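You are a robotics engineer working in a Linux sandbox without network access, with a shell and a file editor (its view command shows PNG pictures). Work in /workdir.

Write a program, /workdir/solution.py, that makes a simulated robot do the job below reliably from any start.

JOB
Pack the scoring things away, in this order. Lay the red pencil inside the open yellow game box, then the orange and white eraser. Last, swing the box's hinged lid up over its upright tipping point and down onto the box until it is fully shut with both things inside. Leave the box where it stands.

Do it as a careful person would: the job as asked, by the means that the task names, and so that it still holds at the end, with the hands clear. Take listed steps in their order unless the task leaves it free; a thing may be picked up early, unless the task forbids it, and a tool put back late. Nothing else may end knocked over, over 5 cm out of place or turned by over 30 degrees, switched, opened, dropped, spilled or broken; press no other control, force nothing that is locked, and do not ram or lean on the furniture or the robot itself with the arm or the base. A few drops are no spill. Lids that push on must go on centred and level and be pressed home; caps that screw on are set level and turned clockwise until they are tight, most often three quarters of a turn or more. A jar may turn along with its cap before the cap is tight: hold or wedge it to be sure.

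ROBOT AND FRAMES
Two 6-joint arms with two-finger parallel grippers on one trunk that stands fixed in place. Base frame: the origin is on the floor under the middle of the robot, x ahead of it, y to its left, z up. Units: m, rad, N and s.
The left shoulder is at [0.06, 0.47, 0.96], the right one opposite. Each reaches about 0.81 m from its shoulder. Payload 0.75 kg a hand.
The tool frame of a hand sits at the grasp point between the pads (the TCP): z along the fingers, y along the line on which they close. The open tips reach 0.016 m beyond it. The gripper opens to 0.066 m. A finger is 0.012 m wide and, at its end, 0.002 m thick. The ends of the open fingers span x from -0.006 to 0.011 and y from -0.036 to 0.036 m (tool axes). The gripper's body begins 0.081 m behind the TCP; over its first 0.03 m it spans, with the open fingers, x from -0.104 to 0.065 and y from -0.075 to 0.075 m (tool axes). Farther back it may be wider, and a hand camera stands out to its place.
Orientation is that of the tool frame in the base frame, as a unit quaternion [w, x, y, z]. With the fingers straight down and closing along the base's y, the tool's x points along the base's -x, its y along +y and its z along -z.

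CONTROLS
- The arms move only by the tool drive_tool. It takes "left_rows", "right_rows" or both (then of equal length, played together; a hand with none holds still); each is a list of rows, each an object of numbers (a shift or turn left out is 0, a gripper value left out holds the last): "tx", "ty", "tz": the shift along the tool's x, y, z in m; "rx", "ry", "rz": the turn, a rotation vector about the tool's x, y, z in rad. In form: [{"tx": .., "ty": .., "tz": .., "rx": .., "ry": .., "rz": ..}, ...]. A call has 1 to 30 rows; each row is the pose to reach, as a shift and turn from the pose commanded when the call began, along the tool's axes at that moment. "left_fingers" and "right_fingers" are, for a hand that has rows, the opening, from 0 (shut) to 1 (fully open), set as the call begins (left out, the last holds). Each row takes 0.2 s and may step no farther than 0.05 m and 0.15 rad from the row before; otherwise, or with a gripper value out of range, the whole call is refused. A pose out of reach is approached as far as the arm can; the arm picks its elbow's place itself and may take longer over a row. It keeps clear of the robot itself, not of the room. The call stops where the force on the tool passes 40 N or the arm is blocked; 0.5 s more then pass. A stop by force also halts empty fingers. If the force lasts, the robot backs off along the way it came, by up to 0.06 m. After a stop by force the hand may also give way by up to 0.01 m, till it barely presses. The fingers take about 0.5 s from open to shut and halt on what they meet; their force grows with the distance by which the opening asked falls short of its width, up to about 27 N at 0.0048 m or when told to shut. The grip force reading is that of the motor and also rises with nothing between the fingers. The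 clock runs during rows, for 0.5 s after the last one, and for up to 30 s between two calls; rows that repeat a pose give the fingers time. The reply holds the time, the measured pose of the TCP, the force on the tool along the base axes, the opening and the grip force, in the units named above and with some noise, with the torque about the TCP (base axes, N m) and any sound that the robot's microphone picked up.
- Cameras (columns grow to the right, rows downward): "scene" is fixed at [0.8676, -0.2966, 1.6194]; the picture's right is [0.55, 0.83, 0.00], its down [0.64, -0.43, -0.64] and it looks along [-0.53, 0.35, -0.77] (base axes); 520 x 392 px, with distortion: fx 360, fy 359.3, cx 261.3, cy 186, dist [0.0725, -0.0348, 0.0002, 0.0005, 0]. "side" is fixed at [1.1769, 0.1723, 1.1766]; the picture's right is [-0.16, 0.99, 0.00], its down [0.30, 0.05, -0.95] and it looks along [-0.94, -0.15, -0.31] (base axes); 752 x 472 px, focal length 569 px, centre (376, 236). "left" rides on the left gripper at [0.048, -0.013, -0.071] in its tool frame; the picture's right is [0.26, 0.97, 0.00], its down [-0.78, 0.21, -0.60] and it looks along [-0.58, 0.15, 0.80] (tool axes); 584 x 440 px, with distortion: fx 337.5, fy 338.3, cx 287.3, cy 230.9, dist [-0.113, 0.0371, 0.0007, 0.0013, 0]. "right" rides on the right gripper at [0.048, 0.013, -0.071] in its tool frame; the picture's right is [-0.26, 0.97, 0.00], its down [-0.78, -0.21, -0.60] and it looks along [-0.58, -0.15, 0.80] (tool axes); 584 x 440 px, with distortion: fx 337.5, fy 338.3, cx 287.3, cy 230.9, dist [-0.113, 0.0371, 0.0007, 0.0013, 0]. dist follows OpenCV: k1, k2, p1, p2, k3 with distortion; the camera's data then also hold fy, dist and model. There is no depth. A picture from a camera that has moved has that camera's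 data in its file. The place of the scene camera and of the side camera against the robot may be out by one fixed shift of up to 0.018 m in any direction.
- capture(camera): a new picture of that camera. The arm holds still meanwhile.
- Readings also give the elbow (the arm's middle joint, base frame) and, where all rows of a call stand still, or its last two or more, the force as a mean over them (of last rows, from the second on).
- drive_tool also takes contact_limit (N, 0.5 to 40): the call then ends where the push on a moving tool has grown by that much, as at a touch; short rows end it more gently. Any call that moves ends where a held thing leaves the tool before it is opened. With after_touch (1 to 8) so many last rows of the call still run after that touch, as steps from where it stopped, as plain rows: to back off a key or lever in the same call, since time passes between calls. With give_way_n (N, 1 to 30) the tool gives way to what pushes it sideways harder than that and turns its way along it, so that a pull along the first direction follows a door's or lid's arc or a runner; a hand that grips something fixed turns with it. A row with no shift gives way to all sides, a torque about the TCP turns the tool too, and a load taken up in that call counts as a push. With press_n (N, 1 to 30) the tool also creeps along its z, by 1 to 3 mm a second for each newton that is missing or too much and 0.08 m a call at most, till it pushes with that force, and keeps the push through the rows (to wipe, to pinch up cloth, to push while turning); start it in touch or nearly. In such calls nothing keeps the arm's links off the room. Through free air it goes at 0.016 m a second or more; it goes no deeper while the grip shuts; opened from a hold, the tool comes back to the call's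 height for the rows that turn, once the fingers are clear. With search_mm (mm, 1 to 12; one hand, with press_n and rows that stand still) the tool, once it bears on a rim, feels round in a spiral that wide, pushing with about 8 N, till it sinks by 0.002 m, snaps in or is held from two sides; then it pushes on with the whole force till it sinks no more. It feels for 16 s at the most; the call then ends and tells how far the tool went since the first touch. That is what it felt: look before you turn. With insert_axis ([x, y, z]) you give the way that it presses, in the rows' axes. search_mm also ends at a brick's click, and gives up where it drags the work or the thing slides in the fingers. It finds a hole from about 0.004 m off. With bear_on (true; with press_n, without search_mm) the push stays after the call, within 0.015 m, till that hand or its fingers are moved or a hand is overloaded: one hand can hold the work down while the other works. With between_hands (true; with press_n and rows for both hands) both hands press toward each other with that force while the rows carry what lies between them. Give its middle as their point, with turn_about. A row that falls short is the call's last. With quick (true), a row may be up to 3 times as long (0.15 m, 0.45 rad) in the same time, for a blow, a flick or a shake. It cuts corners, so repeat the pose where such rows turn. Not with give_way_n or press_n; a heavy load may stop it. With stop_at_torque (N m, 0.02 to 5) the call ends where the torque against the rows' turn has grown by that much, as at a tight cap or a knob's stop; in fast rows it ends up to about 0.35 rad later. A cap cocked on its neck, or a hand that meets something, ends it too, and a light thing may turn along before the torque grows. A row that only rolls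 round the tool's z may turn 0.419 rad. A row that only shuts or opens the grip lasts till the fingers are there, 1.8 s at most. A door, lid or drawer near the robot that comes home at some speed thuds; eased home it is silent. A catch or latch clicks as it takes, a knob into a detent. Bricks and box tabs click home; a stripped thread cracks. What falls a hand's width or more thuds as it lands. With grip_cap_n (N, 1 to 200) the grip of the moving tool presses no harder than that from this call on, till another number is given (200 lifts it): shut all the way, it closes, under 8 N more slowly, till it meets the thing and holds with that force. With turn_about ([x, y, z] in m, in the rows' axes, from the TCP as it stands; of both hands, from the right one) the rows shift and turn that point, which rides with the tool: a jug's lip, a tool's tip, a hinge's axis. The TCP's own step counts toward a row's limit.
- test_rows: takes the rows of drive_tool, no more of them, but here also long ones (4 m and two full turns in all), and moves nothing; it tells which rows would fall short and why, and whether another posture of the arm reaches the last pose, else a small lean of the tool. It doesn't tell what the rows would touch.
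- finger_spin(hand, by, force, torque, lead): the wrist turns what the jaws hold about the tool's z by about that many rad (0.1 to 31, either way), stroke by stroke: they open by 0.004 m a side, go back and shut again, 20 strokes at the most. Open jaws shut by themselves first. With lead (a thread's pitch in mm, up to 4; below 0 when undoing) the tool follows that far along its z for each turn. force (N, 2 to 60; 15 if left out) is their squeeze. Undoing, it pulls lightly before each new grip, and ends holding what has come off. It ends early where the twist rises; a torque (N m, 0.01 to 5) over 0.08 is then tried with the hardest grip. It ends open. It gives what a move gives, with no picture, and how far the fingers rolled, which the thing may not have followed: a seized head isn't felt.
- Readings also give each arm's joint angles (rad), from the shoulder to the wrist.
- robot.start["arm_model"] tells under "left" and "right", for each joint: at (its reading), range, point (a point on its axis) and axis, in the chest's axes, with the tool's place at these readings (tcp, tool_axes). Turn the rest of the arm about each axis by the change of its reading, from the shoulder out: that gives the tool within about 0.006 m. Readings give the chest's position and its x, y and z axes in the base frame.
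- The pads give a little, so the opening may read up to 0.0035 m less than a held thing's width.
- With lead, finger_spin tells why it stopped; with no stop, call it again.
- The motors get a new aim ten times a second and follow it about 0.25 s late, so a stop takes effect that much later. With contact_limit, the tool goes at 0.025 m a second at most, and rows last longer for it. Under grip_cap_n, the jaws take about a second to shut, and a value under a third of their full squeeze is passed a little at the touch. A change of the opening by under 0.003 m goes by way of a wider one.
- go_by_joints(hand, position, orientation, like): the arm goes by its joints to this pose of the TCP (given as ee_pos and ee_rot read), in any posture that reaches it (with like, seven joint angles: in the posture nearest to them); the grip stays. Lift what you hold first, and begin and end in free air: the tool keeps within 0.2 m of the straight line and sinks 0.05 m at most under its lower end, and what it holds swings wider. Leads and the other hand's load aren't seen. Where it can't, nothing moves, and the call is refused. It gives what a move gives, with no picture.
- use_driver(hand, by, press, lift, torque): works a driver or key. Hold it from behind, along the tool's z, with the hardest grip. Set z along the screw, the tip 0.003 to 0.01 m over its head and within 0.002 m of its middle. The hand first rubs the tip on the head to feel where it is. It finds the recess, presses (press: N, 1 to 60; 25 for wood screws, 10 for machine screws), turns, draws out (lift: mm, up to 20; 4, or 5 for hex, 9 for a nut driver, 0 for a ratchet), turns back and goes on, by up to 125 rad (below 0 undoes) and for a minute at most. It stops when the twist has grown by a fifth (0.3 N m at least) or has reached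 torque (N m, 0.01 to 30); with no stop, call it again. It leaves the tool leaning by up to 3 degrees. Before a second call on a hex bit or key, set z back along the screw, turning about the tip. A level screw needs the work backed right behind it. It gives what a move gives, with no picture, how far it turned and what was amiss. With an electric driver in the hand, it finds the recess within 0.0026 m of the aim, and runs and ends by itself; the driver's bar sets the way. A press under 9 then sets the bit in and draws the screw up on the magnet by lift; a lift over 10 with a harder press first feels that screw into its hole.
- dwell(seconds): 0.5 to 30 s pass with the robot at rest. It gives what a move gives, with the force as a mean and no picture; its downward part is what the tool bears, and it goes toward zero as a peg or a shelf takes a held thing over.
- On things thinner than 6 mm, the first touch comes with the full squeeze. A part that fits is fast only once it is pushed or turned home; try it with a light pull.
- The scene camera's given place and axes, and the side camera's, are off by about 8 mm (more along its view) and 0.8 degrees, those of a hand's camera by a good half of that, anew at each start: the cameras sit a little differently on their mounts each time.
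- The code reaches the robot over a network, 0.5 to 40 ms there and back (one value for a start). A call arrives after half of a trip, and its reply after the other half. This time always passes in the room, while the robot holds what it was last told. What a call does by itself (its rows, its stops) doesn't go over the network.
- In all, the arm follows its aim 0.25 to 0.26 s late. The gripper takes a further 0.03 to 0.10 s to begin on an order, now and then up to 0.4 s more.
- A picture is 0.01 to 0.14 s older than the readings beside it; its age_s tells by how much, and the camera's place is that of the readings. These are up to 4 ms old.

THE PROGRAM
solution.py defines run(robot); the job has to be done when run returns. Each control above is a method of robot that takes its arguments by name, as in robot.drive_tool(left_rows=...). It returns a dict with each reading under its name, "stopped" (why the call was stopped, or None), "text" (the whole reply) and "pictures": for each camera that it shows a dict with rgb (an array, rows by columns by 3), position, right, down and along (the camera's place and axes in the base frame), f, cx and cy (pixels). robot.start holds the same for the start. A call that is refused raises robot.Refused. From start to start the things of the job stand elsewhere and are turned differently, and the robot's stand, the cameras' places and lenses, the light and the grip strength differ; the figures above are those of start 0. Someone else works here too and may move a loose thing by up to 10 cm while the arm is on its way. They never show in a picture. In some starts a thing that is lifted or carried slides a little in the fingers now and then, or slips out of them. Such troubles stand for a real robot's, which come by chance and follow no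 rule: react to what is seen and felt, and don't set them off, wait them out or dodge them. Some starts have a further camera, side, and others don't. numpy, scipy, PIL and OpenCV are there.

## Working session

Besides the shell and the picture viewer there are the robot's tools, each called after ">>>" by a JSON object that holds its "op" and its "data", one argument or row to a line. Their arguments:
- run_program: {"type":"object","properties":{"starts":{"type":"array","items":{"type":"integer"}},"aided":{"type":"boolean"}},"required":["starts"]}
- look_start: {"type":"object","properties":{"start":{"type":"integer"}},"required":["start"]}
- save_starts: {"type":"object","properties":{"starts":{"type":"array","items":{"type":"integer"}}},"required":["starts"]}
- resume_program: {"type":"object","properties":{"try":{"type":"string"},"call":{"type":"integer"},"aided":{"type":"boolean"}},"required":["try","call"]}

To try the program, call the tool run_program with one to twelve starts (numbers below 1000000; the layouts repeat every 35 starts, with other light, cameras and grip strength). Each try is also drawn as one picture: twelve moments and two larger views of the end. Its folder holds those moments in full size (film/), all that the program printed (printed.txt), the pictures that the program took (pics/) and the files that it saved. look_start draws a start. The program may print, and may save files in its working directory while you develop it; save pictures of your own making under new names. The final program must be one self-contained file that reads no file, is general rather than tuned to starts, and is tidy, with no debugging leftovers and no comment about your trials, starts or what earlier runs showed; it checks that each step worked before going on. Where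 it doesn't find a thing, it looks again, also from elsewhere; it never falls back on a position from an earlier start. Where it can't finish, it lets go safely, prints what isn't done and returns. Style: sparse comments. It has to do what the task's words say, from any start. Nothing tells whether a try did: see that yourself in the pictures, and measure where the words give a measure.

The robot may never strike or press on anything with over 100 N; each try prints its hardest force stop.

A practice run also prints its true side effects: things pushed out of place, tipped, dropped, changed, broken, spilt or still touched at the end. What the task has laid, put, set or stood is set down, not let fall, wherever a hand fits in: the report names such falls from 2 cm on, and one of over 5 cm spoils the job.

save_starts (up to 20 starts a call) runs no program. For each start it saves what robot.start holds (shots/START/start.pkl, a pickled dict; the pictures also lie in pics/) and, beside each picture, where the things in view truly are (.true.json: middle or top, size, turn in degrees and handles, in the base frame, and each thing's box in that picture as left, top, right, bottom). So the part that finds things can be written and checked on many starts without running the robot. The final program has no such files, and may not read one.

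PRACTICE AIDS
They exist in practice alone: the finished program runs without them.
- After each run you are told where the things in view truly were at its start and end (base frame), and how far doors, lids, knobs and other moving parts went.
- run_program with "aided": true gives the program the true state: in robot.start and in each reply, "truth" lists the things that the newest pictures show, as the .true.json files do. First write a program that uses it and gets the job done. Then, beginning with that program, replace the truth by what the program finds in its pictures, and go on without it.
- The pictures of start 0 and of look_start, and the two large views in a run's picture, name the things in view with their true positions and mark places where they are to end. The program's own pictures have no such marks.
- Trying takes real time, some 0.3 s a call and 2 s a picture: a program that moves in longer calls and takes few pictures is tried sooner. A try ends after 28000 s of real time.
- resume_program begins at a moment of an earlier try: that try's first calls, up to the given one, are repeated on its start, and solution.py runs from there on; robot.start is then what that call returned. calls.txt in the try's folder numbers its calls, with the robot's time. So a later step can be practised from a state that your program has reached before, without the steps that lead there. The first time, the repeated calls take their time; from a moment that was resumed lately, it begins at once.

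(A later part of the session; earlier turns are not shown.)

>>> {"op": "run_program", "data": {
  "starts": [234,235,236,237,238,239,240,241,242,243,244,258]
}}

```text
start 234: the program ran to its end; ended at 225 s after 122 calls; force stops 0; side effects: none; picture: runs/024_start234/film.png
truly, at the start (base frame, m): pencil middle [0.303, -0.209, 0.744], turned 161.0 degrees; game box top [0.45, 0.014, 0.743], turned -41.0 degrees; eraser middle [0.637, 0.319, 0.746], turned 141.0 degrees; game box lid middle [0.624, 0.215, 0.85], turned to 150.0 degrees (shut 0.0, open 150.0)
truly, at the end (base frame, m): pencil middle [0.47, 0.001, 0.748], turned 66.0 degrees; game box top [0.452, 0.009, 0.743], turned -40.0 degrees; eraser middle [0.378, -0.004, 0.75], turned 50.0 degrees; game box lid middle [0.448, 0.005, 0.777], turned to -0.0 degrees (shut 0.0, open 150.0)
truly, parts that move: game box lid turns from 0 (shut) to 150 (open) degrees: 150 at the start, -0 to 150 on the way, -0 at the end; dial turns from 0 (shut) to 355 (open) degrees: 0 at the start, 0 to 0 on the way, 0 at the end
side True used False
END t 225.1 calls 122 pics 15 cpu 33

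start 235: the program ran to its end; ended at 226 s after 133 calls; force stops 0; side effects: none; picture: runs/024_start235/film.png
truly, at the start (base frame, m): pencil middle [0.509, -0.191, 0.744], turned -160.0 degrees; game box top [0.49, 0.112, 0.743], turned 91.0 degrees; eraser middle [0.521, 0.33, 0.746], turned -153.0 degrees; game box lid middle [0.224, 0.108, 0.85], turned to 150.0 degrees (shut 0.0, open 150.0); yellow-backed silver whale card middle [0.453, -0.546, 0.746]; yellow-backed golden moth card middle [0.451, -0.547, 0.744]; yellow-backed red crane card middle [0.453, -0.548, 0.745]; yellow-backed night moth card middle [0.45, -0.547, 0.743]; yellow-backed sand crab card middle [0.448, -0.549, 0.742]; yellow-backed speckled hen card middle [0.452, -0.55, 0.744]; yellow-backed turtle card middle [0.446, -0.551, 0.741]; yellow-backed purple crab card middle [0.444, -0.549, 0.74]
truly, at the end (base frame, m): game box top [0.494, 0.108, 0.743], turned 90.0 degrees; game box lid middle [0.5, 0.108, 0.777], turned to -0.0 degrees (shut 0.0, open 150.0); yellow-backed silver whale card middle [0.453, -0.546, 0.746]; yellow-backed red crane card middle [0.453, -0.548, 0.745]; yellow-backed speckled hen card middle [0.452, -0.55, 0.744]; yellow-backed turtle card middle [0.446, -0.551, 0.741]; yellow-backed starfish card middle [0.457, -0.553, 0.742]; yellow-backed dark blue hen card middle [0.456, -0.554, 0.741]
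truly, parts that move: game box lid turns from 0 (shut) to 150 (open) degrees: 150 at the start, -0 to 150 on the way, -0 at the end; dial turns from 0 (shut) to 355 (open) degrees: 0 at the start, 0 to 0 on the way, 0 at the end
side True used True
eraser: the eraser has moved
END t 225.8 calls 133 pics 23 cpu 42

start 236: the program ran to its end; ended at 230 s after 127 calls; force stops 0; side effects: none; picture: runs/024_start236/film.png
truly, at the start (base frame, m): pencil middle [0.426, -0.289, 0.744], turned -134.0 degrees; game box top [0.455, -0.04, 0.743], turned 49.0 degrees; eraser middle [0.475, 0.201, 0.746], turned 73.0 degrees; game box lid middle [0.253, 0.133, 0.85], turned to 150.0 degrees (shut 0.0, open 150.0)
truly, at the end (base frame, m): pencil middle [0.446, -0.065, 0.748], turned -39.0 degrees; game box top [0.462, -0.032, 0.743], turned 51.0 degrees; eraser middle [0.445, 0.047, 0.75], turned 141.0 degrees; game box lid middle [0.467, -0.036, 0.777], turned to -0.0 degrees (shut 0.0, open 150.0); yellow-backed silver whale card middle [0.353, -0.547, 0.746]; yellow-backed starfish card middle [0.356, -0.553, 0.742]; blue-backed golden carp card middle [0.354, -0.652, 0.746]; blue-backed green carp card middle [0.357, -0.648, 0.745]; blue-backed grey heron card middle [0.357, -0.644, 0.744]; blue-backed golden pheasant card middle [0.357, -0.653, 0.745]; blue-backed green snail card middle [0.355, -0.642, 0.742]; blue-backed brown snail card middle [0.357, -0.656, 0.744]; blue-backed yellow fish card middle [0.353, -0.659, 0.742]
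truly, parts that move: game box lid turns from 0 (shut) to 150 (open) degrees: 150 at the start, -0 to 150 on the way, -0 at the end
side True used True
END t 229.9 calls 127 pics 21 cpu 40

start 237: the program ran to its end; ended at 226 s after 125 calls; force stops 0; side effects: none; picture: runs/024_start237/film.png
truly, at the start (base frame, m): pencil middle [0.311, -0.161, 0.744], turned 100.0 degrees; game box top [0.501, 0.108, 0.743], turned -180.0 degrees; eraser middle [0.489, 0.293, 0.746], turned 46.0 degrees; game box lid middle [0.503, -0.158, 0.85], turned to 150.0 degrees (shut 0.0, open 150.0)
truly, at the end (base frame, m): game box top [0.51, 0.108, 0.743], turned -179.0 degrees; game box lid middle [0.51, 0.114, 0.777], turned to -0.0 degrees (shut 0.0, open 150.0); blue-backed golden carp card middle [0.354, -0.552, 0.746]; yellow-backed silver whale card middle [0.353, -0.447, 0.746]
truly, parts that move: game box lid turns from 0 (shut) to 150 (open) degrees: 150 at the start, -0 to 150 on the way, -0 at the end; dial turns from 0 (shut) to 355 (open) degrees: 0 at the start, 0 to 0 on the way, 0 at the end
side True used True
END t 226.0 calls 125 pics 21 cpu 39

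start 238: the program ran to its end; ended at 238 s after 133 calls; force stops 0; side effects: none; picture: runs/024_start238/film.png
truly, at the start (base frame, m): pencil middle [0.427, -0.239, 0.744], turned 159.0 degrees; game box top [0.473, 0.088, 0.743], turned 82.0 degrees; eraser middle [0.351, 0.263, 0.746], turned -36.0 degrees; game box lid middle [0.209, 0.123, 0.85], turned to 150.0 degrees (shut 0.0, open 150.0); yellow-backed silver whale card middle [0.403, -0.496, 0.746]; yellow-backed red crane card middle [0.403, -0.498, 0.745]; yellow-backed golden moth card middle [0.401, -0.497, 0.744]; yellow-backed night moth card middle [0.4, -0.497, 0.743]; yellow-backed speckled hen card middle [0.402, -0.5, 0.744]; yellow-backed sand crab card middle [0.398, -0.499, 0.742]; yellow-backed turtle card middle [0.396, -0.501, 0.741]; yellow-backed purple crab card middle [0.394, -0.499, 0.74]; yellow-backed starfish card middle [0.407, -0.503, 0.742]; yellow-backed dark blue hen card middle [0.406, -0.504, 0.741]; blue-backed golden carp card middle [0.405, -0.602, 0.746]; blue-backed grey heron card middle [0.408, -0.594, 0.744]
truly, at the end (base frame, m): game box top [0.481, 0.089, 0.743], turned 82.0 degrees; game box lid middle [0.487, 0.088, 0.777], turned to -0.0 degrees (shut 0.0, open 150.0); blue-backed golden carp card middle [0.405, -0.602, 0.746]; blue-backed golden pheasant card middle [0.407, -0.603, 0.745]; blue-backed green carp card middle [0.408, -0.598, 0.745]; yellow-backed silver whale card middle [0.403, -0.496, 0.746]; blue-backed grey heron card middle [0.408, -0.594, 0.744]; blue-backed green snail card middle [0.406, -0.592, 0.742]; blue-backed brown snail card middle [0.408, -0.606, 0.744]; yellow-backed golden moth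 card middle [0.401, -0.497, 0.744]; blue-backed blue whale card middle [0.403, -0.593, 0.741]; yellow-backed night moth card middle [0.4, -0.497, 0.743]; blue-backed yellow fish card middle [0.404, -0.609, 0.742]; yellow-backed starfish card middle [0.407, -0.503, 0.742]; yellow-backed purple crab card middle [0.394, -0.499, 0.74]
truly, parts that move: game box lid turns from 0 (shut) to 150 (open) degrees: 150 at the start, -0 to 150 on the way, -0 at the end
side True used True
END t 237.9 calls 133 pics 21 cpu 41

start 239: the program ran to its end; ended at 228 s after 119 calls; force stops 0; side effects: none; picture: runs/024_start239/film.png
truly, at the start (base frame, m): pencil middle [0.506, -0.201, 0.744], turned -81.0 degrees; game box top [0.47, 0.12, 0.743], turned 143.0 degrees; eraser middle [0.397, 0.33, 0.746], turned -25.0 degrees; game box lid middle [0.311, -0.093, 0.85], turned to 150.0 degrees (shut 0.0, open 150.0); yellow-backed silver whale card middle [0.403, -0.496, 0.746]; yellow-backed red crane card middle [0.403, -0.498, 0.745]; yellow-backed golden moth card middle [0.401, -0.497, 0.744]; yellow-backed night moth card middle [0.4, -0.497, 0.743]; yellow-backed speckled hen card middle [0.402, -0.5, 0.744]; yellow-backed sand crab card middle [0.398, -0.499, 0.742]; yellow-backed turtle card middle [0.396, -0.501, 0.741]; yellow-backed purple crab card middle [0.394, -0.499, 0.74]; yellow-backed starfish card middle [0.407, -0.503, 0.742]; yellow-backed dark blue hen card middle [0.406, -0.504, 0.741]; blue-backed golden carp card middle [0.405, -0.602, 0.746]; blue-backed grey heron card middle [0.408, -0.594, 0.744]
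truly, at the end (base frame, m): game box top [0.481, 0.116, 0.743], turned 141.0 degrees; game box lid middle [0.485, 0.12, 0.777], turned to -0.0 degrees (shut 0.0, open 150.0); blue-backed golden carp card middle [0.405, -0.602, 0.746]; blue-backed golden pheasant card middle [0.407, -0.603, 0.745]; blue-backed green carp card middle [0.408, -0.598, 0.745]; blue-backed grey heron card middle [0.408, -0.594, 0.744]; yellow-backed silver whale card middle [0.403, -0.496, 0.746]; blue-backed brown snail card middle [0.408, -0.606, 0.744]; blue-backed green snail card middle [0.406, -0.592, 0.742]; blue-backed yellow fish card middle [0.404, -0.609, 0.742]; yellow-backed starfish card middle [0.407, -0.503, 0.742]
truly, parts that move: game box lid turns from 0 (shut) to 150 (open) degrees: 150 at the start, -0 to 150 on the way, -0 at the end
side True used True
END t 227.7 calls 119 pics 21 cpu 41

start 240: the program ran to its end; ended at 239 s after 131 calls; force stops 0; side effects: none; picture: runs/024_start240/film.png
truly, at the start (base frame, m): pencil middle [0.326, -0.286, 0.744], turned -85.0 degrees; game box top [0.48, 0.074, 0.743], turned 118.0 degrees; eraser middle [0.388, 0.284, 0.746], turned -4.0 degrees; game box lid middle [0.246, -0.052, 0.85], turned to 150.0 degrees (shut 0.0, open 150.0)
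truly, at the end (base frame, m): game box top [0.482, 0.069, 0.743], turned 120.0 degrees; game box lid middle [0.487, 0.072, 0.777], turned to -0.0 degrees (shut 0.0, open 150.0); yellow-backed silver whale card middle [0.303, -0.597, 0.746]; yellow-backed starfish card middle [0.306, -0.603, 0.742]; blue-backed golden carp card middle [0.304, -0.702, 0.746]; blue-backed golden pheasant card middle [0.307, -0.703, 0.745]
truly, parts that move: game box lid turns from 0 (shut) to 150 (open) degrees: 150 at the start, -0 to 150 on the way, -0 at the end
side True used True
pencil: the pencil has moved
END t 239.4 calls 131 pics 23 cpu 46

start 241: the program ran to its end; ended at 253 s after 135 calls; force stops 0; side effects: none; picture: runs/024_start241/film.png
truly, at the start (base frame, m): pencil middle [0.389, -0.325, 0.744], turned -51.0 degrees; game box top [0.394, -0.084, 0.743], turned 13.0 degrees; eraser middle [0.458, 0.274, 0.746], turned -26.0 degrees; game box lid middle [0.332, 0.175, 0.85], turned to 150.0 degrees (shut 0.0, open 150.0); game box middle [0.394, -0.084, 0.758], turned 13.0 degrees
truly, at the end (base frame, m): game box top [0.404, -0.083, 0.743], turned 15.0 degrees; eraser middle [0.415, -0.085, 0.75], turned 103.0 degrees; game box lid middle [0.406, -0.089, 0.777], turned to -0.0 degrees (shut 0.0, open 150.0); yellow-backed silver whale card middle [0.353, -0.547, 0.746]; yellow-backed golden moth card middle [0.35, -0.547, 0.744]; yellow-backed starfish card middle [0.356, -0.553, 0.742]; yellow-backed turtle card middle [0.345, -0.551, 0.741]; blue-backed golden carp card middle [0.354, -0.652, 0.746]; blue-backed green carp card middle [0.357, -0.648, 0.745]; blue-backed grey heron card middle [0.357, -0.644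, 0.744]; blue-backed golden pheasant card middle [0.357, -0.653, 0.745]; blue-backed brown snail card middle [0.357, -0.656, 0.744]; blue-backed yellow fish card middle [0.353, -0.659, 0.742]
truly, parts that move: game box lid turns from 0 (shut) to 150 (open) degrees: 150 at the start, -0 to 150 on the way, -0 at the end
side True used True
END t 253.3 calls 135 pics 21 cpu 40

start 242: the program ran to its end; ended at 404 s after 223 calls; force stops 0; side effects: none; picture: runs/024_start242/film.png
truly, at the start (base frame, m): pencil middle [0.366, -0.363, 0.744], turned -28.0 degrees; game box top [0.463, -0.035, 0.743], turned 22.0 degrees; eraser middle [0.499, 0.209, 0.746], turned -165.0 degrees; game box lid middle [0.365, 0.213, 0.85], turned to 150.0 degrees (shut 0.0, open 150.0)
truly, at the end (base frame, m): pencil middle [0.429, -0.053, 0.748], turned -68.0 degrees; game box top [0.472, -0.035, 0.743], turned 22.0 degrees; eraser middle [0.478, 0.001, 0.75], turned -84.0 degrees; game box lid middle [0.474, -0.04, 0.777], turned to -0.0 degrees (shut 0.0, open 150.0); yellow-backed silver whale card middle [0.353, -0.646, 0.746]; yellow-backed red crane card middle [0.353, -0.648, 0.745]; yellow-backed speckled hen card middle [0.352, -0.65, 0.744]; yellow-backed starfish card middle [0.357, -0.653, 0.742]; yellow-backed dark blue hen card middle [0.356, -0.654, 0.741]
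truly, parts that move: game box lid turns from 0 (shut) to 150 (open) degrees: 150 at the start, -0 to 150 on the way, -0 at the end
side True used False
END t 403.7 calls 223 pics 25 cpu 54

start 243: the program ran to its end; ended at 377 s after 188 calls; force stops 0; side effects: none; picture: runs/024_start243/film.png
truly, at the start (base frame, m): pencil middle [0.49, -0.336, 0.744], turned -81.0 degrees; game box top [0.457, -0.031, 0.743], turned 13.0 degrees; eraser middle [0.407, 0.173, 0.746], turned 100.0 degrees; game box lid middle [0.395, 0.228, 0.85], turned to 150.0 degrees (shut 0.0, open 150.0)
truly, at the end (base frame, m): pencil middle [0.426, -0.033, 0.748], turned 103.0 degrees; game box top [0.469, -0.03, 0.743], turned 13.0 degrees; eraser middle [0.475, 0.032, 0.75], turned 104.0 degrees; game box lid middle [0.47, -0.035, 0.777], turned to -0.0 degrees (shut 0.0, open 150.0); yellow-backed silver whale card middle [0.353, -0.647, 0.746]; yellow-backed red crane card middle [0.352, -0.648, 0.745]; yellow-backed speckled hen card middle [0.351, -0.65, 0.744]; yellow-backed starfish card middle [0.356, -0.653, 0.742]; yellow-backed dark blue hen card middle [0.355, -0.654, 0.741]
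truly, parts that move: game box lid turns from 0 (shut) to 150 (open) degrees: 150 at the start, -0 to 150 on the way, -0 at the end
side True used False
END t 377.0 calls 188 pics 25 cpu 63

start 244: the program ran to its end; ended at 256 s after 132 calls; force stops 0; side effects: none; picture: runs/024_start244/film.png
truly, at the start (base frame, m): pencil middle [0.373, -0.258, 0.744], turned 99.0 degrees; game box top [0.47, 0.01, 0.743], turned 120.0 degrees; eraser middle [0.522, 0.262, 0.746], turned 66.0 degrees; game box lid middle [0.239, -0.122, 0.85], turned to 150.0 degrees (shut 0.0, open 150.0)
truly, at the end (base frame, m): game box top [0.479, 0.005, 0.743], turned 117.0 degrees; game box lid middle [0.484, 0.008, 0.777], turned to -0.0 degrees (shut 0.0, open 150.0); yellow-backed silver whale card middle [0.403, -0.597, 0.746]; yellow-backed red crane card middle [0.402, -0.598, 0.745]; yellow-backed speckled hen card middle [0.401, -0.6, 0.744]; yellow-backed starfish card middle [0.406, -0.603, 0.742]; yellow-backed dark blue hen card middle [0.405, -0.604, 0.741]
truly, parts that move: game box lid turns from 0 (shut) to 150 (open) degrees: 150 at the start, -0 to 150 on the way, -0 at the end
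side True used True
pencil: the pencil is not under the hand
END t 255.7 calls 132 pics 23 cpu 45

start 258: the program ran to its end; ended at 384 s after 200 calls; force stops 0; side effects: none; picture: runs/024_start258/film.png
truly, at the start (base frame, m): pencil middle [0.306, -0.238, 0.744], turned -171.0 degrees; game box top [0.471, -0.045, 0.743], turned 149.0 degrees; eraser middle [0.556, 0.253, 0.746], turned -3.0 degrees; game box lid middle [0.333, -0.273, 0.85], turned to 150.0 degrees (shut 0.0, open 150.0)
truly, at the end (base frame, m): game box top [0.477, -0.053, 0.743], turned 150.0 degrees; game box lid middle [0.48, -0.048, 0.777], turned to -0.0 degrees (shut 0.0, open 150.0)
truly, parts that move: game box lid turns from 0 (shut) to 150 (open) degrees: 150 at the start, -0 to 150 on the way, -0 at the end; dial turns from 0 (shut) to 355 (open) degrees: 0 at the start, 0 to 0 on the way, 0 at the end
side True used True
END t 384.1 calls 200 pics 33 cpu 69
```

```bash
cd /workdir; ls; wc -l src/*.py; cat dev/build.sh; ls runs 2>/dev/null | tail -20
```

```text
cache
dev
old
pics
runs
shots
solution.py
src
start0
  154 src/a_kin.py
   67 src/b_cam.py
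   85 src/c_model.py
  159 src/d_edges.py
  105 src/e_world.py
  163 src/f_things.py
  372 src/g_plan.py
  113 src/m_arm.py
  429 src/n_job.py
 1647 total
#!/bin/bash
cd /workdir; if [ "$1" = final ]; then cat src/*.py > solution.py; else cat src/*.py dev/wrap.py > solution.py; fi; python3 -c "import ast;ast.parse(open('solution.py').read())"; wc -l solution.py
021_start231
021_start232
021_start233
022_start213
022_start225
022_start233
023_start223
023_start225
024_start234
024_start235
024_start236
024_start237
024_start238
024_start239
024_start240
024_start241
024_start242
024_start243
024_start244
024_start258
```

```bash
cd /workdir; cat src/a_kin.py src/b_cam.py src/c_model.py src/d_edges.py
```

```text
from collections import namedtuple

import cv2
import numpy as np
from scipy.sparse.csgraph import dijkstra
from scipy.spatial.transform import Rotation

UP = np.array([0.0, 0.0, 1.0])
UPPER, FORE, HAND_LEN, CRANK = 0.3058, 0.3, 0.1998, 0.196
TOOL_AT_ZERO = np.array([[0.0, 0, 1], [0, 1, 0], [-1, 0, 0]])


def unit(v):
    v = np.asarray(v, float)
    return v / np.maximum(np.linalg.norm(v, axis=-1, keepdims=True), 1e-12)


def wrap(a):
    return (a + np.pi) % (2 * np.pi) - np.pi


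def ramp(x, a, b):
    return np.clip((x - a) / (b - a), 0, 1)


def rot(vec):
    return Rotation.from_rotvec(np.reshape(vec, (-1, 3))).as_matrix().reshape(np.shape(vec) + (3,))


def rotvec(R):
    return Rotation.from_matrix(R).as_rotvec()


def axis_rot(axis, a):
    a = np.asarray(a, float)
    i, j = (axis + 1) % 3, (axis + 2) % 3
    R = np.zeros(a.shape + (3, 3))
    R[..., axis, axis] = 1
    R[..., i, i] = R[..., j, j] = np.cos(a)
    R[..., j, i] = np.sin(a)
    R[..., i, j] = -np.sin(a)
    return R


def pose(R, p):
    R, p = np.asarray(R, float), np.asarray(p, float)
    T = np.zeros(np.broadcast_shapes(R.shape[:-2], p.shape[:-1]) + (4, 4))
    T[..., :3, :3], T[..., :3, 3], T[..., 3, 3] = R, p, 1
    return T


def inv(T):
    Rt = np.swapaxes(T[..., :3, :3], -1, -2)
    return pose(Rt, -(Rt @ T[..., :3, 3:])[..., 0])


def apply(T, pts):
    return np.asarray(pts, float) @ np.swapaxes(T[..., :3, :3], -1, -2) + (
        T[..., None, :3, 3] if T.ndim > 2 else T[:3, 3])


def shifted(T, d):
    return pose(T[..., :3, :3], T[..., :3, 3] + d)


def nudged(T, twist):
    return T @ pose(rot(twist[..., :3]), twist[..., 3:6])


def twist_of(T):
    return np.r_[rotvec(T[:3, :3]), T[:3, 3]]


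def aimed(z, y, p):
    """Pose at p with this z axis and its y axis as near as can be to y."""
    z = unit(z)
    x = unit(np.cross(y, z))
    return pose(np.stack([x, np.cross(z, x), np.broadcast_to(z, x.shape)], -1), p)


def flat(x, y, yaw, z):
    return pose(axis_rot(2, yaw), np.stack(np.broadcast_arrays(x, y, z), -1))


def combinations(*values):
    return [g.ravel() for g in np.meshgrid(*values, indexing="ij")]


def between(A, B, s):
    turn = rotvec(A[:3, :3].T @ B[:3, :3])
    s = np.asarray(s, float)[..., None]
    return pose(A[:3, :3] @ rot(s * turn), A[:3, 3] + s * (B[:3, 3] - A[:3, 3]))


def gap(A, B):
    return np.linalg.norm(A[:3, 3] - B[:3, 3]), np.linalg.norm(rotvec(A[:3, :3].T @ B[:3, :3]))


class Chain:
    """Kinematics of one arm. Joints: waist, shoulder, elbow, roll, pitch, roll."""

    REAL = [0, 1, 3, 4, 5, 6]

    def __init__(self, start, side):
        model = start["arm_model"][side]
        self.shoulder = np.add(start["chest position"], model["point"][1])
        mirror = np.sign(model["axis"][0][2])
        self.sign = np.array([mirror, 1, 1, mirror, 1, mirror])
        self.low, self.high = np.array(model["range"])[self.REAL].T
        # A straight elbow or wrist is singular.
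        self.low[2], self.low[4] = CRANK + 0.2, 0.15

    def from_reading(self, angles):
        return np.array(angles)[self.REAL] * self.sign

    def links(self, q):
        """Tool pose, elbow and wrist."""
        yaw = axis_rot(2, q[..., 0])
        elbow = self.shoulder + UPPER * (yaw @ axis_rot(1, q[..., 1] + CRANK))[..., 2]
        fore = yaw @ axis_rot(1, q[..., 1] + q[..., 2] - np.pi / 2)
        wrist = elbow + FORE * fore[..., 0]
        R = fore @ axis_rot(0, q[..., 3]) @ axis_rot(1, q[..., 4]) @ axis_rot(0, q[..., 5]) @ TOOL_AT_ZERO
        return pose(R, wrist + HAND_LEN * R[..., 2]), elbow, wrist

    def fk(self, q):
        return self.links(q)[0]

    def axes(self, q):
        """Direction of each joint's axis and a point on it."""
        T, elbow, wrist = self.links(q)
        yaw = axis_rot(2, q[0])
        fore = yaw @ axis_rot(1, q[1] + q[2] - np.pi / 2) @ axis_rot(0, q[3])
        return (np.array([UP, yaw[:, 1], yaw[:, 1], fore[:, 0], fore[:, 1], T[:3, 2]]),
                np.array([self.shoulder, self.shoulder, elbow, wrist, wrist, wrist]))

    def gravity(self, q):
        along, at = self.axes(q)
        weights = [(7.8, 0.3 * at[1] + 0.7 * at[2], 2), (7.4, 0.4 * at[2] + 0.6 * at[3], 3),
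                   (7.8, apply(self.fk(q), [-0.012, 0, -0.11]), 6)]
        return sum(w * (np.cross(p - at, -UP) * along).sum(1) * (np.arange(6) < n) for w, p, n in weights)

    def ik(self, T):
        """Elbow-up joints for a pose, and how far they stay within reach and range (below 0: not)."""
        w = T[..., :3, 3] - HAND_LEN * T[..., :3, 2] - self.shoulder
        r, d = np.hypot(w[..., 0], w[..., 1]), np.linalg.norm(w, axis=-1)
        bend = np.arccos(np.clip((d * d - UPPER ** 2 - FORE ** 2) / (2 * UPPER * FORE), -1, 1))
        q0 = np.arctan2(w[..., 1], w[..., 0])
        q1 = np.arctan2(r, w[..., 2]) - np.arctan2(FORE * np.sin(bend), UPPER + FORE * np.cos(bend)) - CRANK
        q2 = bend + CRANK
        fore = axis_rot(2, q0) @ axis_rot(1, q1 + q2 - np.pi / 2)
        M = np.swapaxes(fore, -1, -2) @ T[..., :3, :3] @ TOOL_AT_ZERO.T
        q = np.stack([q0, q1, q2, np.arctan2(M[..., 1, 0], -M[..., 2, 0]), np.arccos(np.clip(M[..., 0, 0], -1, 1)),
                      np.arctan2(M[..., 0, 1], M[..., 0, 2])], -1)
        return q, np.minimum(q - self.low, self.high - q).min(-1)


class View:
    """A picture with its lens, its camera's pose and the pixels that the arms cover."""

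    def __init__(self, name, pic, joints=None):
        self.name, self.joints, self.rgb = name, joints, pic["rgb"]
        self.h, self.w = self.rgb.shape[:2]
        self.f = np.array([pic["f"], pic.get("fy", pic["f"])])
        self.c = np.array([pic["cx"], pic["cy"]])
        self.dist = np.array(pic.get("dist", np.zeros(5)), float)
        axes = np.stack([pic["right"], pic["down"], pic["along"]], 1)
        self.T = self.given = pose(Rotation.from_matrix(axes).as_matrix(), pic["position"])
        self.log = blur(np.log(self.rgb.astype(np.float32) + 20), 0.7)
        self.covered = np.zeros((self.h, self.w), np.float32)

    def project(self, pts, T=None):
        """Pixels of points, and whether each lies in the picture."""
        T = self.T if T is None else T
        p = (pts - T[..., None, :3, 3]) @ T[..., :3, :3]
        z = np.maximum(p[..., 2], 1e-3)
        x, y = p[..., 0] / z, p[..., 1] / z
        r2 = np.minimum(x * x + y * y, 2.0)
        k1, k2, p1, p2, k3 = self.dist
        k = 1 + r2 * (k1 + r2 * (k2 + r2 * k3))
        u = (x * k + 2 * p1 * x * y + p2 * (r2 + 2 * x * x)) * self.f[0] + self.c[0]
        v = (y * k + 2 * p2 * x * y + p1 * (r2 + 2 * y * y)) * self.f[1] + self.c[1]
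        inside = (r2 < 2.0) & (p[..., 2] > 0.01) & (u > 1) & (u < self.w - 2) & (v > 1) & (v < self.h - 2)
        return np.clip(np.stack([u, v], -1), -1e4, 1e4), inside

    def sees(self, pts, T=None):
        px, inside = self.project(pts, T)
        return px, inside & (lookup(self.covered, px) < 0.5)

    def cover_balls(self, centres, radii):
        depth = (centres - self.T[:3, 3]) @ self.T[:3, 2]
        for px, z, r in zip(self.project(centres)[0], depth, radii):
            if z > 2 * r:
                cv2.circle(self.covered, tuple(int(a) for a in px), int(self.f[0] * r / z) + 2, 1.0, -1)

    def cover_fingers(self, mount, balls):
        near = np.zeros((self.h, self.w), np.uint8)
        for finger in (balls[balls[:, 1] > 0], balls[balls[:, 1] < 0]):
            pts = np.concatenate([finger[:, :3] + finger[:, 3:] * d for d in np.r_[np.eye(3), -np.eye(3)]])
            p = apply(inv(mount), pts)
            px = p[:, :2] / np.maximum(p[:, 2:], 0.004) * self.f * 0.95 + self.c
            cv2.fillConvexPoly(near, cv2.convexHull(px.astype(np.int32)), 1)
        dark = np.ptp(self.log, axis=-1) < 0.3
        dark &= self.log.mean(-1) < np.percentile(self.log.mean(-1)[near > 0], 70) + 0.25
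        self.covered[grown(near, 4) | grown(grown(near, 30) & dark, 4)] = 1


def lookup(img, px):
    """Bilinear samples of an image at any array of pixel places."""
    rows = np.asarray(px, np.float32).reshape(-1, 2)
    n = len(rows)
    rows = np.concatenate([rows, np.zeros((1024 - n % 1024, 2), np.float32)]).reshape(-1, 1024, 2)
    out = cv2.remap(img, rows, None, cv2.INTER_LINEAR, borderMode=cv2.BORDER_REPLICATE)
    return out.reshape((-1,) + img.shape[2:])[:n].reshape(px.shape[:-1] + img.shape[2:])


def blur(img, sigma):
    return cv2.GaussianBlur(img, (0, 0), sigma)


def grown(mask, px):
    return cv2.dilate(mask.astype(np.uint8), cv2.getStructuringElement(cv2.MORPH_ELLIPSE, (2 * px + 1,) * 2)) > 0


# The box's frame lies on the table under the middle of the hinge, x toward the front wall.
TABLE = 0.74
BOX_L, BOX_W, BOX_H, WALL, FLOOR = 0.28, 0.2, 0.035, 0.0025, 0.004
HINGE_Z, LID_L, FLAP, FLAP_AT = 0.037, 0.2855, 0.0145, 0.2805
WIDE_OPEN, LEANING, PROPPED = np.radians([150, 125, 100])
MAX_GAP, TIP_Z, PAD_X = 0.066, 0.016, 0.0022
GLASS_R, GLASS_FOOT, GLASS_H = 0.04, 0.029, 0.093
SIDES = {"left": 1, "right": -1}


def lid_frame(angle):
    """Lid in the box's frame: x from the hinge to the free edge, z out of its printed face."""
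    return pose(axis_rot(1, -np.asarray(angle)), [0, 0, HINGE_Z])


def finger_balls(opening):
    balls = []
    for s in (1, -1):
        for t in (0.015, 0.1, 0.21, 0.34, 0.48, 0.64, 0.82, 1.0):
            r = 0.0012 + 0.009 * t
            balls += [[PAD_X + k * (0.004 + 0.023 * t - r), s * (opening / 2 + 0.007 * t + r), TIP_Z - 0.068 * t, r]
                      for k in (1, -1)]
    return np.array(balls)


def body_balls(side, opening):
    s = -SIDES[side]
    balls = [[x, k * (opening / 2 + 0.016), -0.068, 0.012] for x in (-0.008, 0.01) for k in (1, -1)]
    balls += [[x, y, -0.088, 0.016] for x in (-0.011, 0.009) for y in np.linspace(-0.064, 0.064, 7)]
    balls += [[-0.08, y, -0.114, 0.029] for y in (-0.007, 0.007)]
    balls += [[0, 0, -0.118, 0.032], [-0.045, 0, -0.125, 0.02], [0.053, s * 0.014, -0.081, 0.014],
              [0.033, s * 0.007, -0.088, 0.008], [0, 0, -0.155, 0.042], [0, 0, -HAND_LEN, 0.042]]
    return np.array(balls)


def limb_balls(chain, elbow, wrist):
    fore = wrist[..., None, :] + np.linspace(0.14, 1, 7)[:, None] * (elbow - wrist)[..., None, :]
    upper = elbow[..., None, :] + np.array([0.2, 0.4, 0.6])[:, None] * (chain.shoulder - elbow)[..., None, :]
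    return np.concatenate([fore, upper], -2), np.full(10, 0.04)


def slab(T, low, high):
    low, high = np.array(low, float), np.array(high, float)
    return T @ pose(np.eye(3), (low + high) / 2), (high - low) / 2


def slab_distance(pts, solid):
    T, half = solid
    x, y, z = np.moveaxis(np.abs((pts - T[:3, 3]) @ T[:3, :3]) - half, -1, 0)
    return corner_distance(corner_distance(x, y), z)


def corner_distance(side, over):
    return np.sqrt(np.maximum(side, 0) ** 2 + np.maximum(over, 0) ** 2) + np.minimum(np.maximum(side, over), 0)


def post_distance(pts, centre, radius, top):
    return corner_distance(np.hypot(pts[..., 0] - centre[0], pts[..., 1] - centre[1]) - radius, pts[..., 2] - top)


def wall_distance(pts, B):
    return corner_distance(np.abs(inside_by(pts, B) - WALL / 2) - WALL / 2, pts[..., 2] - TABLE - BOX_H)


def wall_slabs(B):
    w = BOX_W / 2
    return [slab(B, [0, -w, 0], [WALL, w, BOX_H]), slab(B, [BOX_L - WALL, -w, 0], [BOX_L, w, BOX_H]),
            slab(B, [0, -w, 0], [BOX_L, WALL - w, BOX_H]), slab(B, [0, w - WALL, 0], [BOX_L, w, BOX_H])]


def lid_slabs(B, angle):
    T, w = B @ lid_frame(angle), BOX_W / 2
    return [slab(T, [0, -w, -0.001], [LID_L, w, 0.001]),
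            slab(T, [FLAP_AT - 0.001, 0.004 - w, -FLAP], [FLAP_AT + 0.001, w - 0.004, 0])]


def inside_by(pts, B):
    """How far points lie inside the tray's outline (below 0: outside)."""
    d = np.abs((pts - B[:3, 3]) @ B[:3, :2] - [BOX_L / 2, 0]) - [BOX_L / 2, BOX_W / 2]
    return -corner_distance(d[..., 0], d[..., 1])


STAND = slab(np.eye(4), [-0.3, -0.62, 0.78], [0.17, 0.62, 0.833])


Fit = namedtuple("Fit", "score match change spread")


def blocked(eye, pts, solids):
    """Whether the line of sight to each point passes through one of the solids."""
    out = np.zeros(np.broadcast_shapes(np.shape(eye), pts.shape)[:-1], bool)
    for T, half in solids:
        o = (eye - T[:3, 3]) @ T[:3, :3]
        d = (pts - T[:3, 3]) @ T[:3, :3] - o
        d = np.where(np.abs(d) < 1e-9, 1e-9, d)
        a, b = (-half - o) / d, (half - o) / d
        enter, leave = np.minimum(a, b).max(-1), np.maximum(a, b).min(-1)
        out |= (enter < leave) & (enter < 1) & (leave > 0)
    return out


def along_segments(segments, count):
    a, b = np.array(segments, float).transpose(1, 0, 2)
    s = (np.arange(count) + 0.5) / count
    return (a[:, None] + s[:, None] * (b - a)[:, None]).reshape(-1, 3), np.repeat(unit(b - a), count, 0)


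def ring(x0, x1, w, z):
    c = [[x0, -w, z], [x1, -w, z], [x1, w, z], [x0, w, z]]
    return [(c[i], c[(i + 1) % 4]) for i in range(4)]


def box_outline(angle, count):
    """Points and directions on the edges of the tray and the lid, in the box's frame."""
    w, L = BOX_W / 2, lid_frame(angle)
    tray = ring(0, BOX_L, w, BOX_H) + ring(0, BOX_L, w, 0) + ring(WALL, BOX_L - WALL, w - WALL, FLOOR + 0.0007)
    lid = ring(0, LID_L, w + 0.0005, -0.0005)[:3] + [([FLAP_AT, 0.01 - w, -FLAP], [FLAP_AT, w - 0.01, -FLAP])]
    return along_segments(tray + [apply(L, edge) for edge in lid], count)


def unhidden(eye, pts, angle):
    lid = slab(lid_frame(angle), [0.003, 0.002 - BOX_W / 2, 0], [FLAP_AT, BOX_W / 2 - 0.002, 0.0002])
    walls = [(T, half - 0.0003) for T, half in wall_slabs(np.eye(4))]
    return ~blocked(eye, pts + 0.003 * unit(eye - pts), walls + [lid])


def edge_field(view, weight=1.0):
    """Directions of a picture's edges, as doubled angles of near unit length."""
    gx, gy = cv2.Sobel(view.log, -1, 1, 0, scale=0.125), cv2.Sobel(view.log, -1, 0, 1, scale=0.125)
    xx, yy, xy = (gx * gx).sum(-1), (gy * gy).sum(-1), (gx * gy).sum(-1)
    scale = weight * (1 - view.covered) / (xx + yy + 0.04 ** 2)
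    return (np.stack([xx - yy, 2 * xy], -1) * scale[..., None]).astype(np.float32)


def near_yellow(view):
    r, g, b = np.moveaxis(blur(view.rgb.astype(np.float32), 1.0), -1, 0) + 4
    yellow = ramp(1 - b / g, 0.15, 0.35) * ramp(g / r, 0.5, 0.6) * ramp(g / r, 1.15, 1.05) * ramp(r, 25, 45)
    return cv2.dilate(yellow, np.ones((5, 5)))


def print_agrees(view, camera, angle):
    """Whether blues and greens show where they should: on a low lid's face, and not on the tray's floor under a raised one."""
    x, y = combinations(np.linspace(0.02, 0.26, 25), np.linspace(-0.08, 0.08, 17))
    pts = apply(lid_frame(angle), np.c_[x, y, 0 * x + 0.002]) if angle < 0.5 else np.c_[x, y, 0 * x + FLOOR]
    px, ok = view.sees(pts, camera)
    r, g, b = lookup(view.log, px)[ok & unhidden(camera[:3, 3], pts, angle)].T
    printed = ((b > g + 0.1) | (g > r + 0.1)).sum()
    return printed > 0.045 * len(r) - 4 if angle < 0.5 else printed < 0.06 * len(r) + 5


def edge_normals(view, pts, along, T):
    t = unit(view.project(pts + 0.002 * along, T)[0] - view.project(pts, T)[0])
    return np.stack([-t[..., 1], t[..., 0]], -1)


def field_score(view, field, pts, normals, T):
    px, inside = view.project(pts, T)
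    f, nx, ny = lookup(field, px), normals[..., 0], normals[..., 1]
    return ((f[..., 0] * (nx * nx - ny * ny) + f[..., 1] * 2 * nx * ny) * inside).sum(-1)


def nearest_edges(img, px, n, spread, faint=0.02):
    """For each point, the offset along its normal to the likeliest image edge, and its weight."""
    reach = int(np.ceil(2.5 * spread)) + 2
    s = np.arange(-reach, reach + 1)
    t = np.stack([n[:, 1], -n[:, 0]], -1)
    grid = px[:, None, None] + s[:, None, None] * n[:, None, None] + np.arange(-3, 4, 1.5)[:, None] * t[:, None, None]
    profile = lookup(img, grid).mean(2)
    m = np.linalg.norm(profile[:, 2:] - profile[:, :-2], axis=-1) / 2
    a, b, c = m[:, :-2], m[:, 1:-1], m[:, 2:]
    at = s[2:-2] + np.clip((a - c) / np.minimum(2 * (a + c - 2 * b), -1e-9), -0.5, 0.5)
    strength = np.where((b >= a) & (b > c), b * b / (b * b + faint ** 2), 0)
    like = strength * (0.6 + 0.4 * b / (b + 4 * faint)) * np.exp(-0.5 * (at / spread) ** 2)
    k = like.argmax(1)
    i = np.arange(len(k))
    return at[i, k], like[i, k]


def refine_outline(view, camera, angle, prior, y):
    """Fits y, a twist of the camera (in the box's frame) and a turn of the lid, to the picture's edges."""
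    stiffness = np.linalg.inv(prior)
    for spread in (7, 5, 4, 3, 2.5, 2, 1.5, 1.3, 1.3):
        T = nudged(camera, y)
        pts, along = box_outline(angle + y[6], 32)
        px, ok = view.sees(pts, T)
        ok &= unhidden(T[:3, 3], pts, angle + y[6])
        if ok.sum() < 12:
            return None
        pts, px, n = pts[ok], px[ok], edge_normals(view, pts[ok], along[ok], T)
        offset, weight = nearest_edges(view.log, px, n, spread)
        moved = list(view.project(pts, nudged(camera, y[:6] + 1e-5 * np.eye(6)))[0])
        moved.append(view.project(box_outline(angle + y[6] + 1e-5, 32)[0][ok], T)[0])
        J = ((np.array(moved) - px) * n).sum(-1).T / 1e-5
        pull = J.T * weight / (1.5 * spread) ** 2
        y = y + np.linalg.solve(pull @ J + stiffness, pull @ offset - stiffness @ y)
    if not print_agrees(view, T, angle + y[6]):
        return None
    score = weight.sum() - 0.3 * len(weight) - 0.5 * y @ stiffness @ y
    return Fit(score, weight.mean(), y, np.linalg.inv(0.5 * pull @ J + stiffness))


def fit_outline(view, camera, angle, prior, rng, tries=4):
    field = blur(edge_field(view, near_yellow(view)), 3)
    guesses = np.r_[np.zeros((1, 7)), rng.normal(size=(2400, 7)) @ np.linalg.cholesky(prior).T * 1.2]
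    guesses[:, 6] = np.round(guesses[:, 6] / 0.03) * 0.03
    scores = -0.05 * (guesses @ np.linalg.inv(prior) * guesses).sum(1)
    for turn in np.unique(guesses[:, 6]):
        pts, along = box_outline(angle + turn, 10)
        ok = unhidden(camera[:3, 3], pts, angle + turn)
        pick = guesses[:, 6] == turn
        normals = edge_normals(view, pts[ok], along[ok], camera)
        scores[pick] += field_score(view, field, pts[ok], normals, nudged(camera, guesses[pick]))
    marks = apply(inv(nudged(camera, guesses)), box_outline(angle, 1)[0])
    marks = unit(marks) * view.f[0]
    fits = []
    for _ in range(tries):
        i = scores.argmax()
        fits.append(refine_outline(view, camera, angle, prior, guesses[i]))
        scores[np.linalg.norm(marks - marks[i], axis=-1).mean(1) < 6] = -np.inf
    return max(filter(None, fits), default=None, key=lambda fit: fit.score)


def box_candidates(views, angle, count):
    """Likeliest places (x, y, heading) of the box on the whole table, best first."""
    x, y = combinations(np.arange(0.26, 0.76, 0.016), np.arange(-0.4, 0.4, 0.016))
    headings = np.arange(0, 2 * np.pi, np.pi / 36)
    pts, along = box_outline(angle, 6)
    places = np.array([[x - BOX_L / 2 * np.cos(a), y - BOX_L / 2 * np.sin(a), 0 * x + a] for a in headings])
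    places = places.transpose(0, 2, 1)
    scores = np.zeros(places.shape[:2])
    for view in views:
        field = blur(edge_field(view, near_yellow(view)), 2.5)
        for i, place in enumerate(places):
            T = inv(flat(*place.T, TABLE)) @ view.T
            ok = unhidden(T[:, :3, 3].mean(0), pts, angle)
            scores[i] += field_score(view, field, pts[ok], edge_normals(view, pts[ok], along[ok], T), T)
    places, scores, found = places.reshape(-1, 3), scores.ravel(), []
    for _ in range(count):
        found.append(places[scores.argmax()])
        d = places - found[-1]
        scores[(np.hypot(d[:, 0], d[:, 1]) < 0.03) & (np.abs(wrap(d[:, 2])) < 0.2)] = -np.inf
    return found
```

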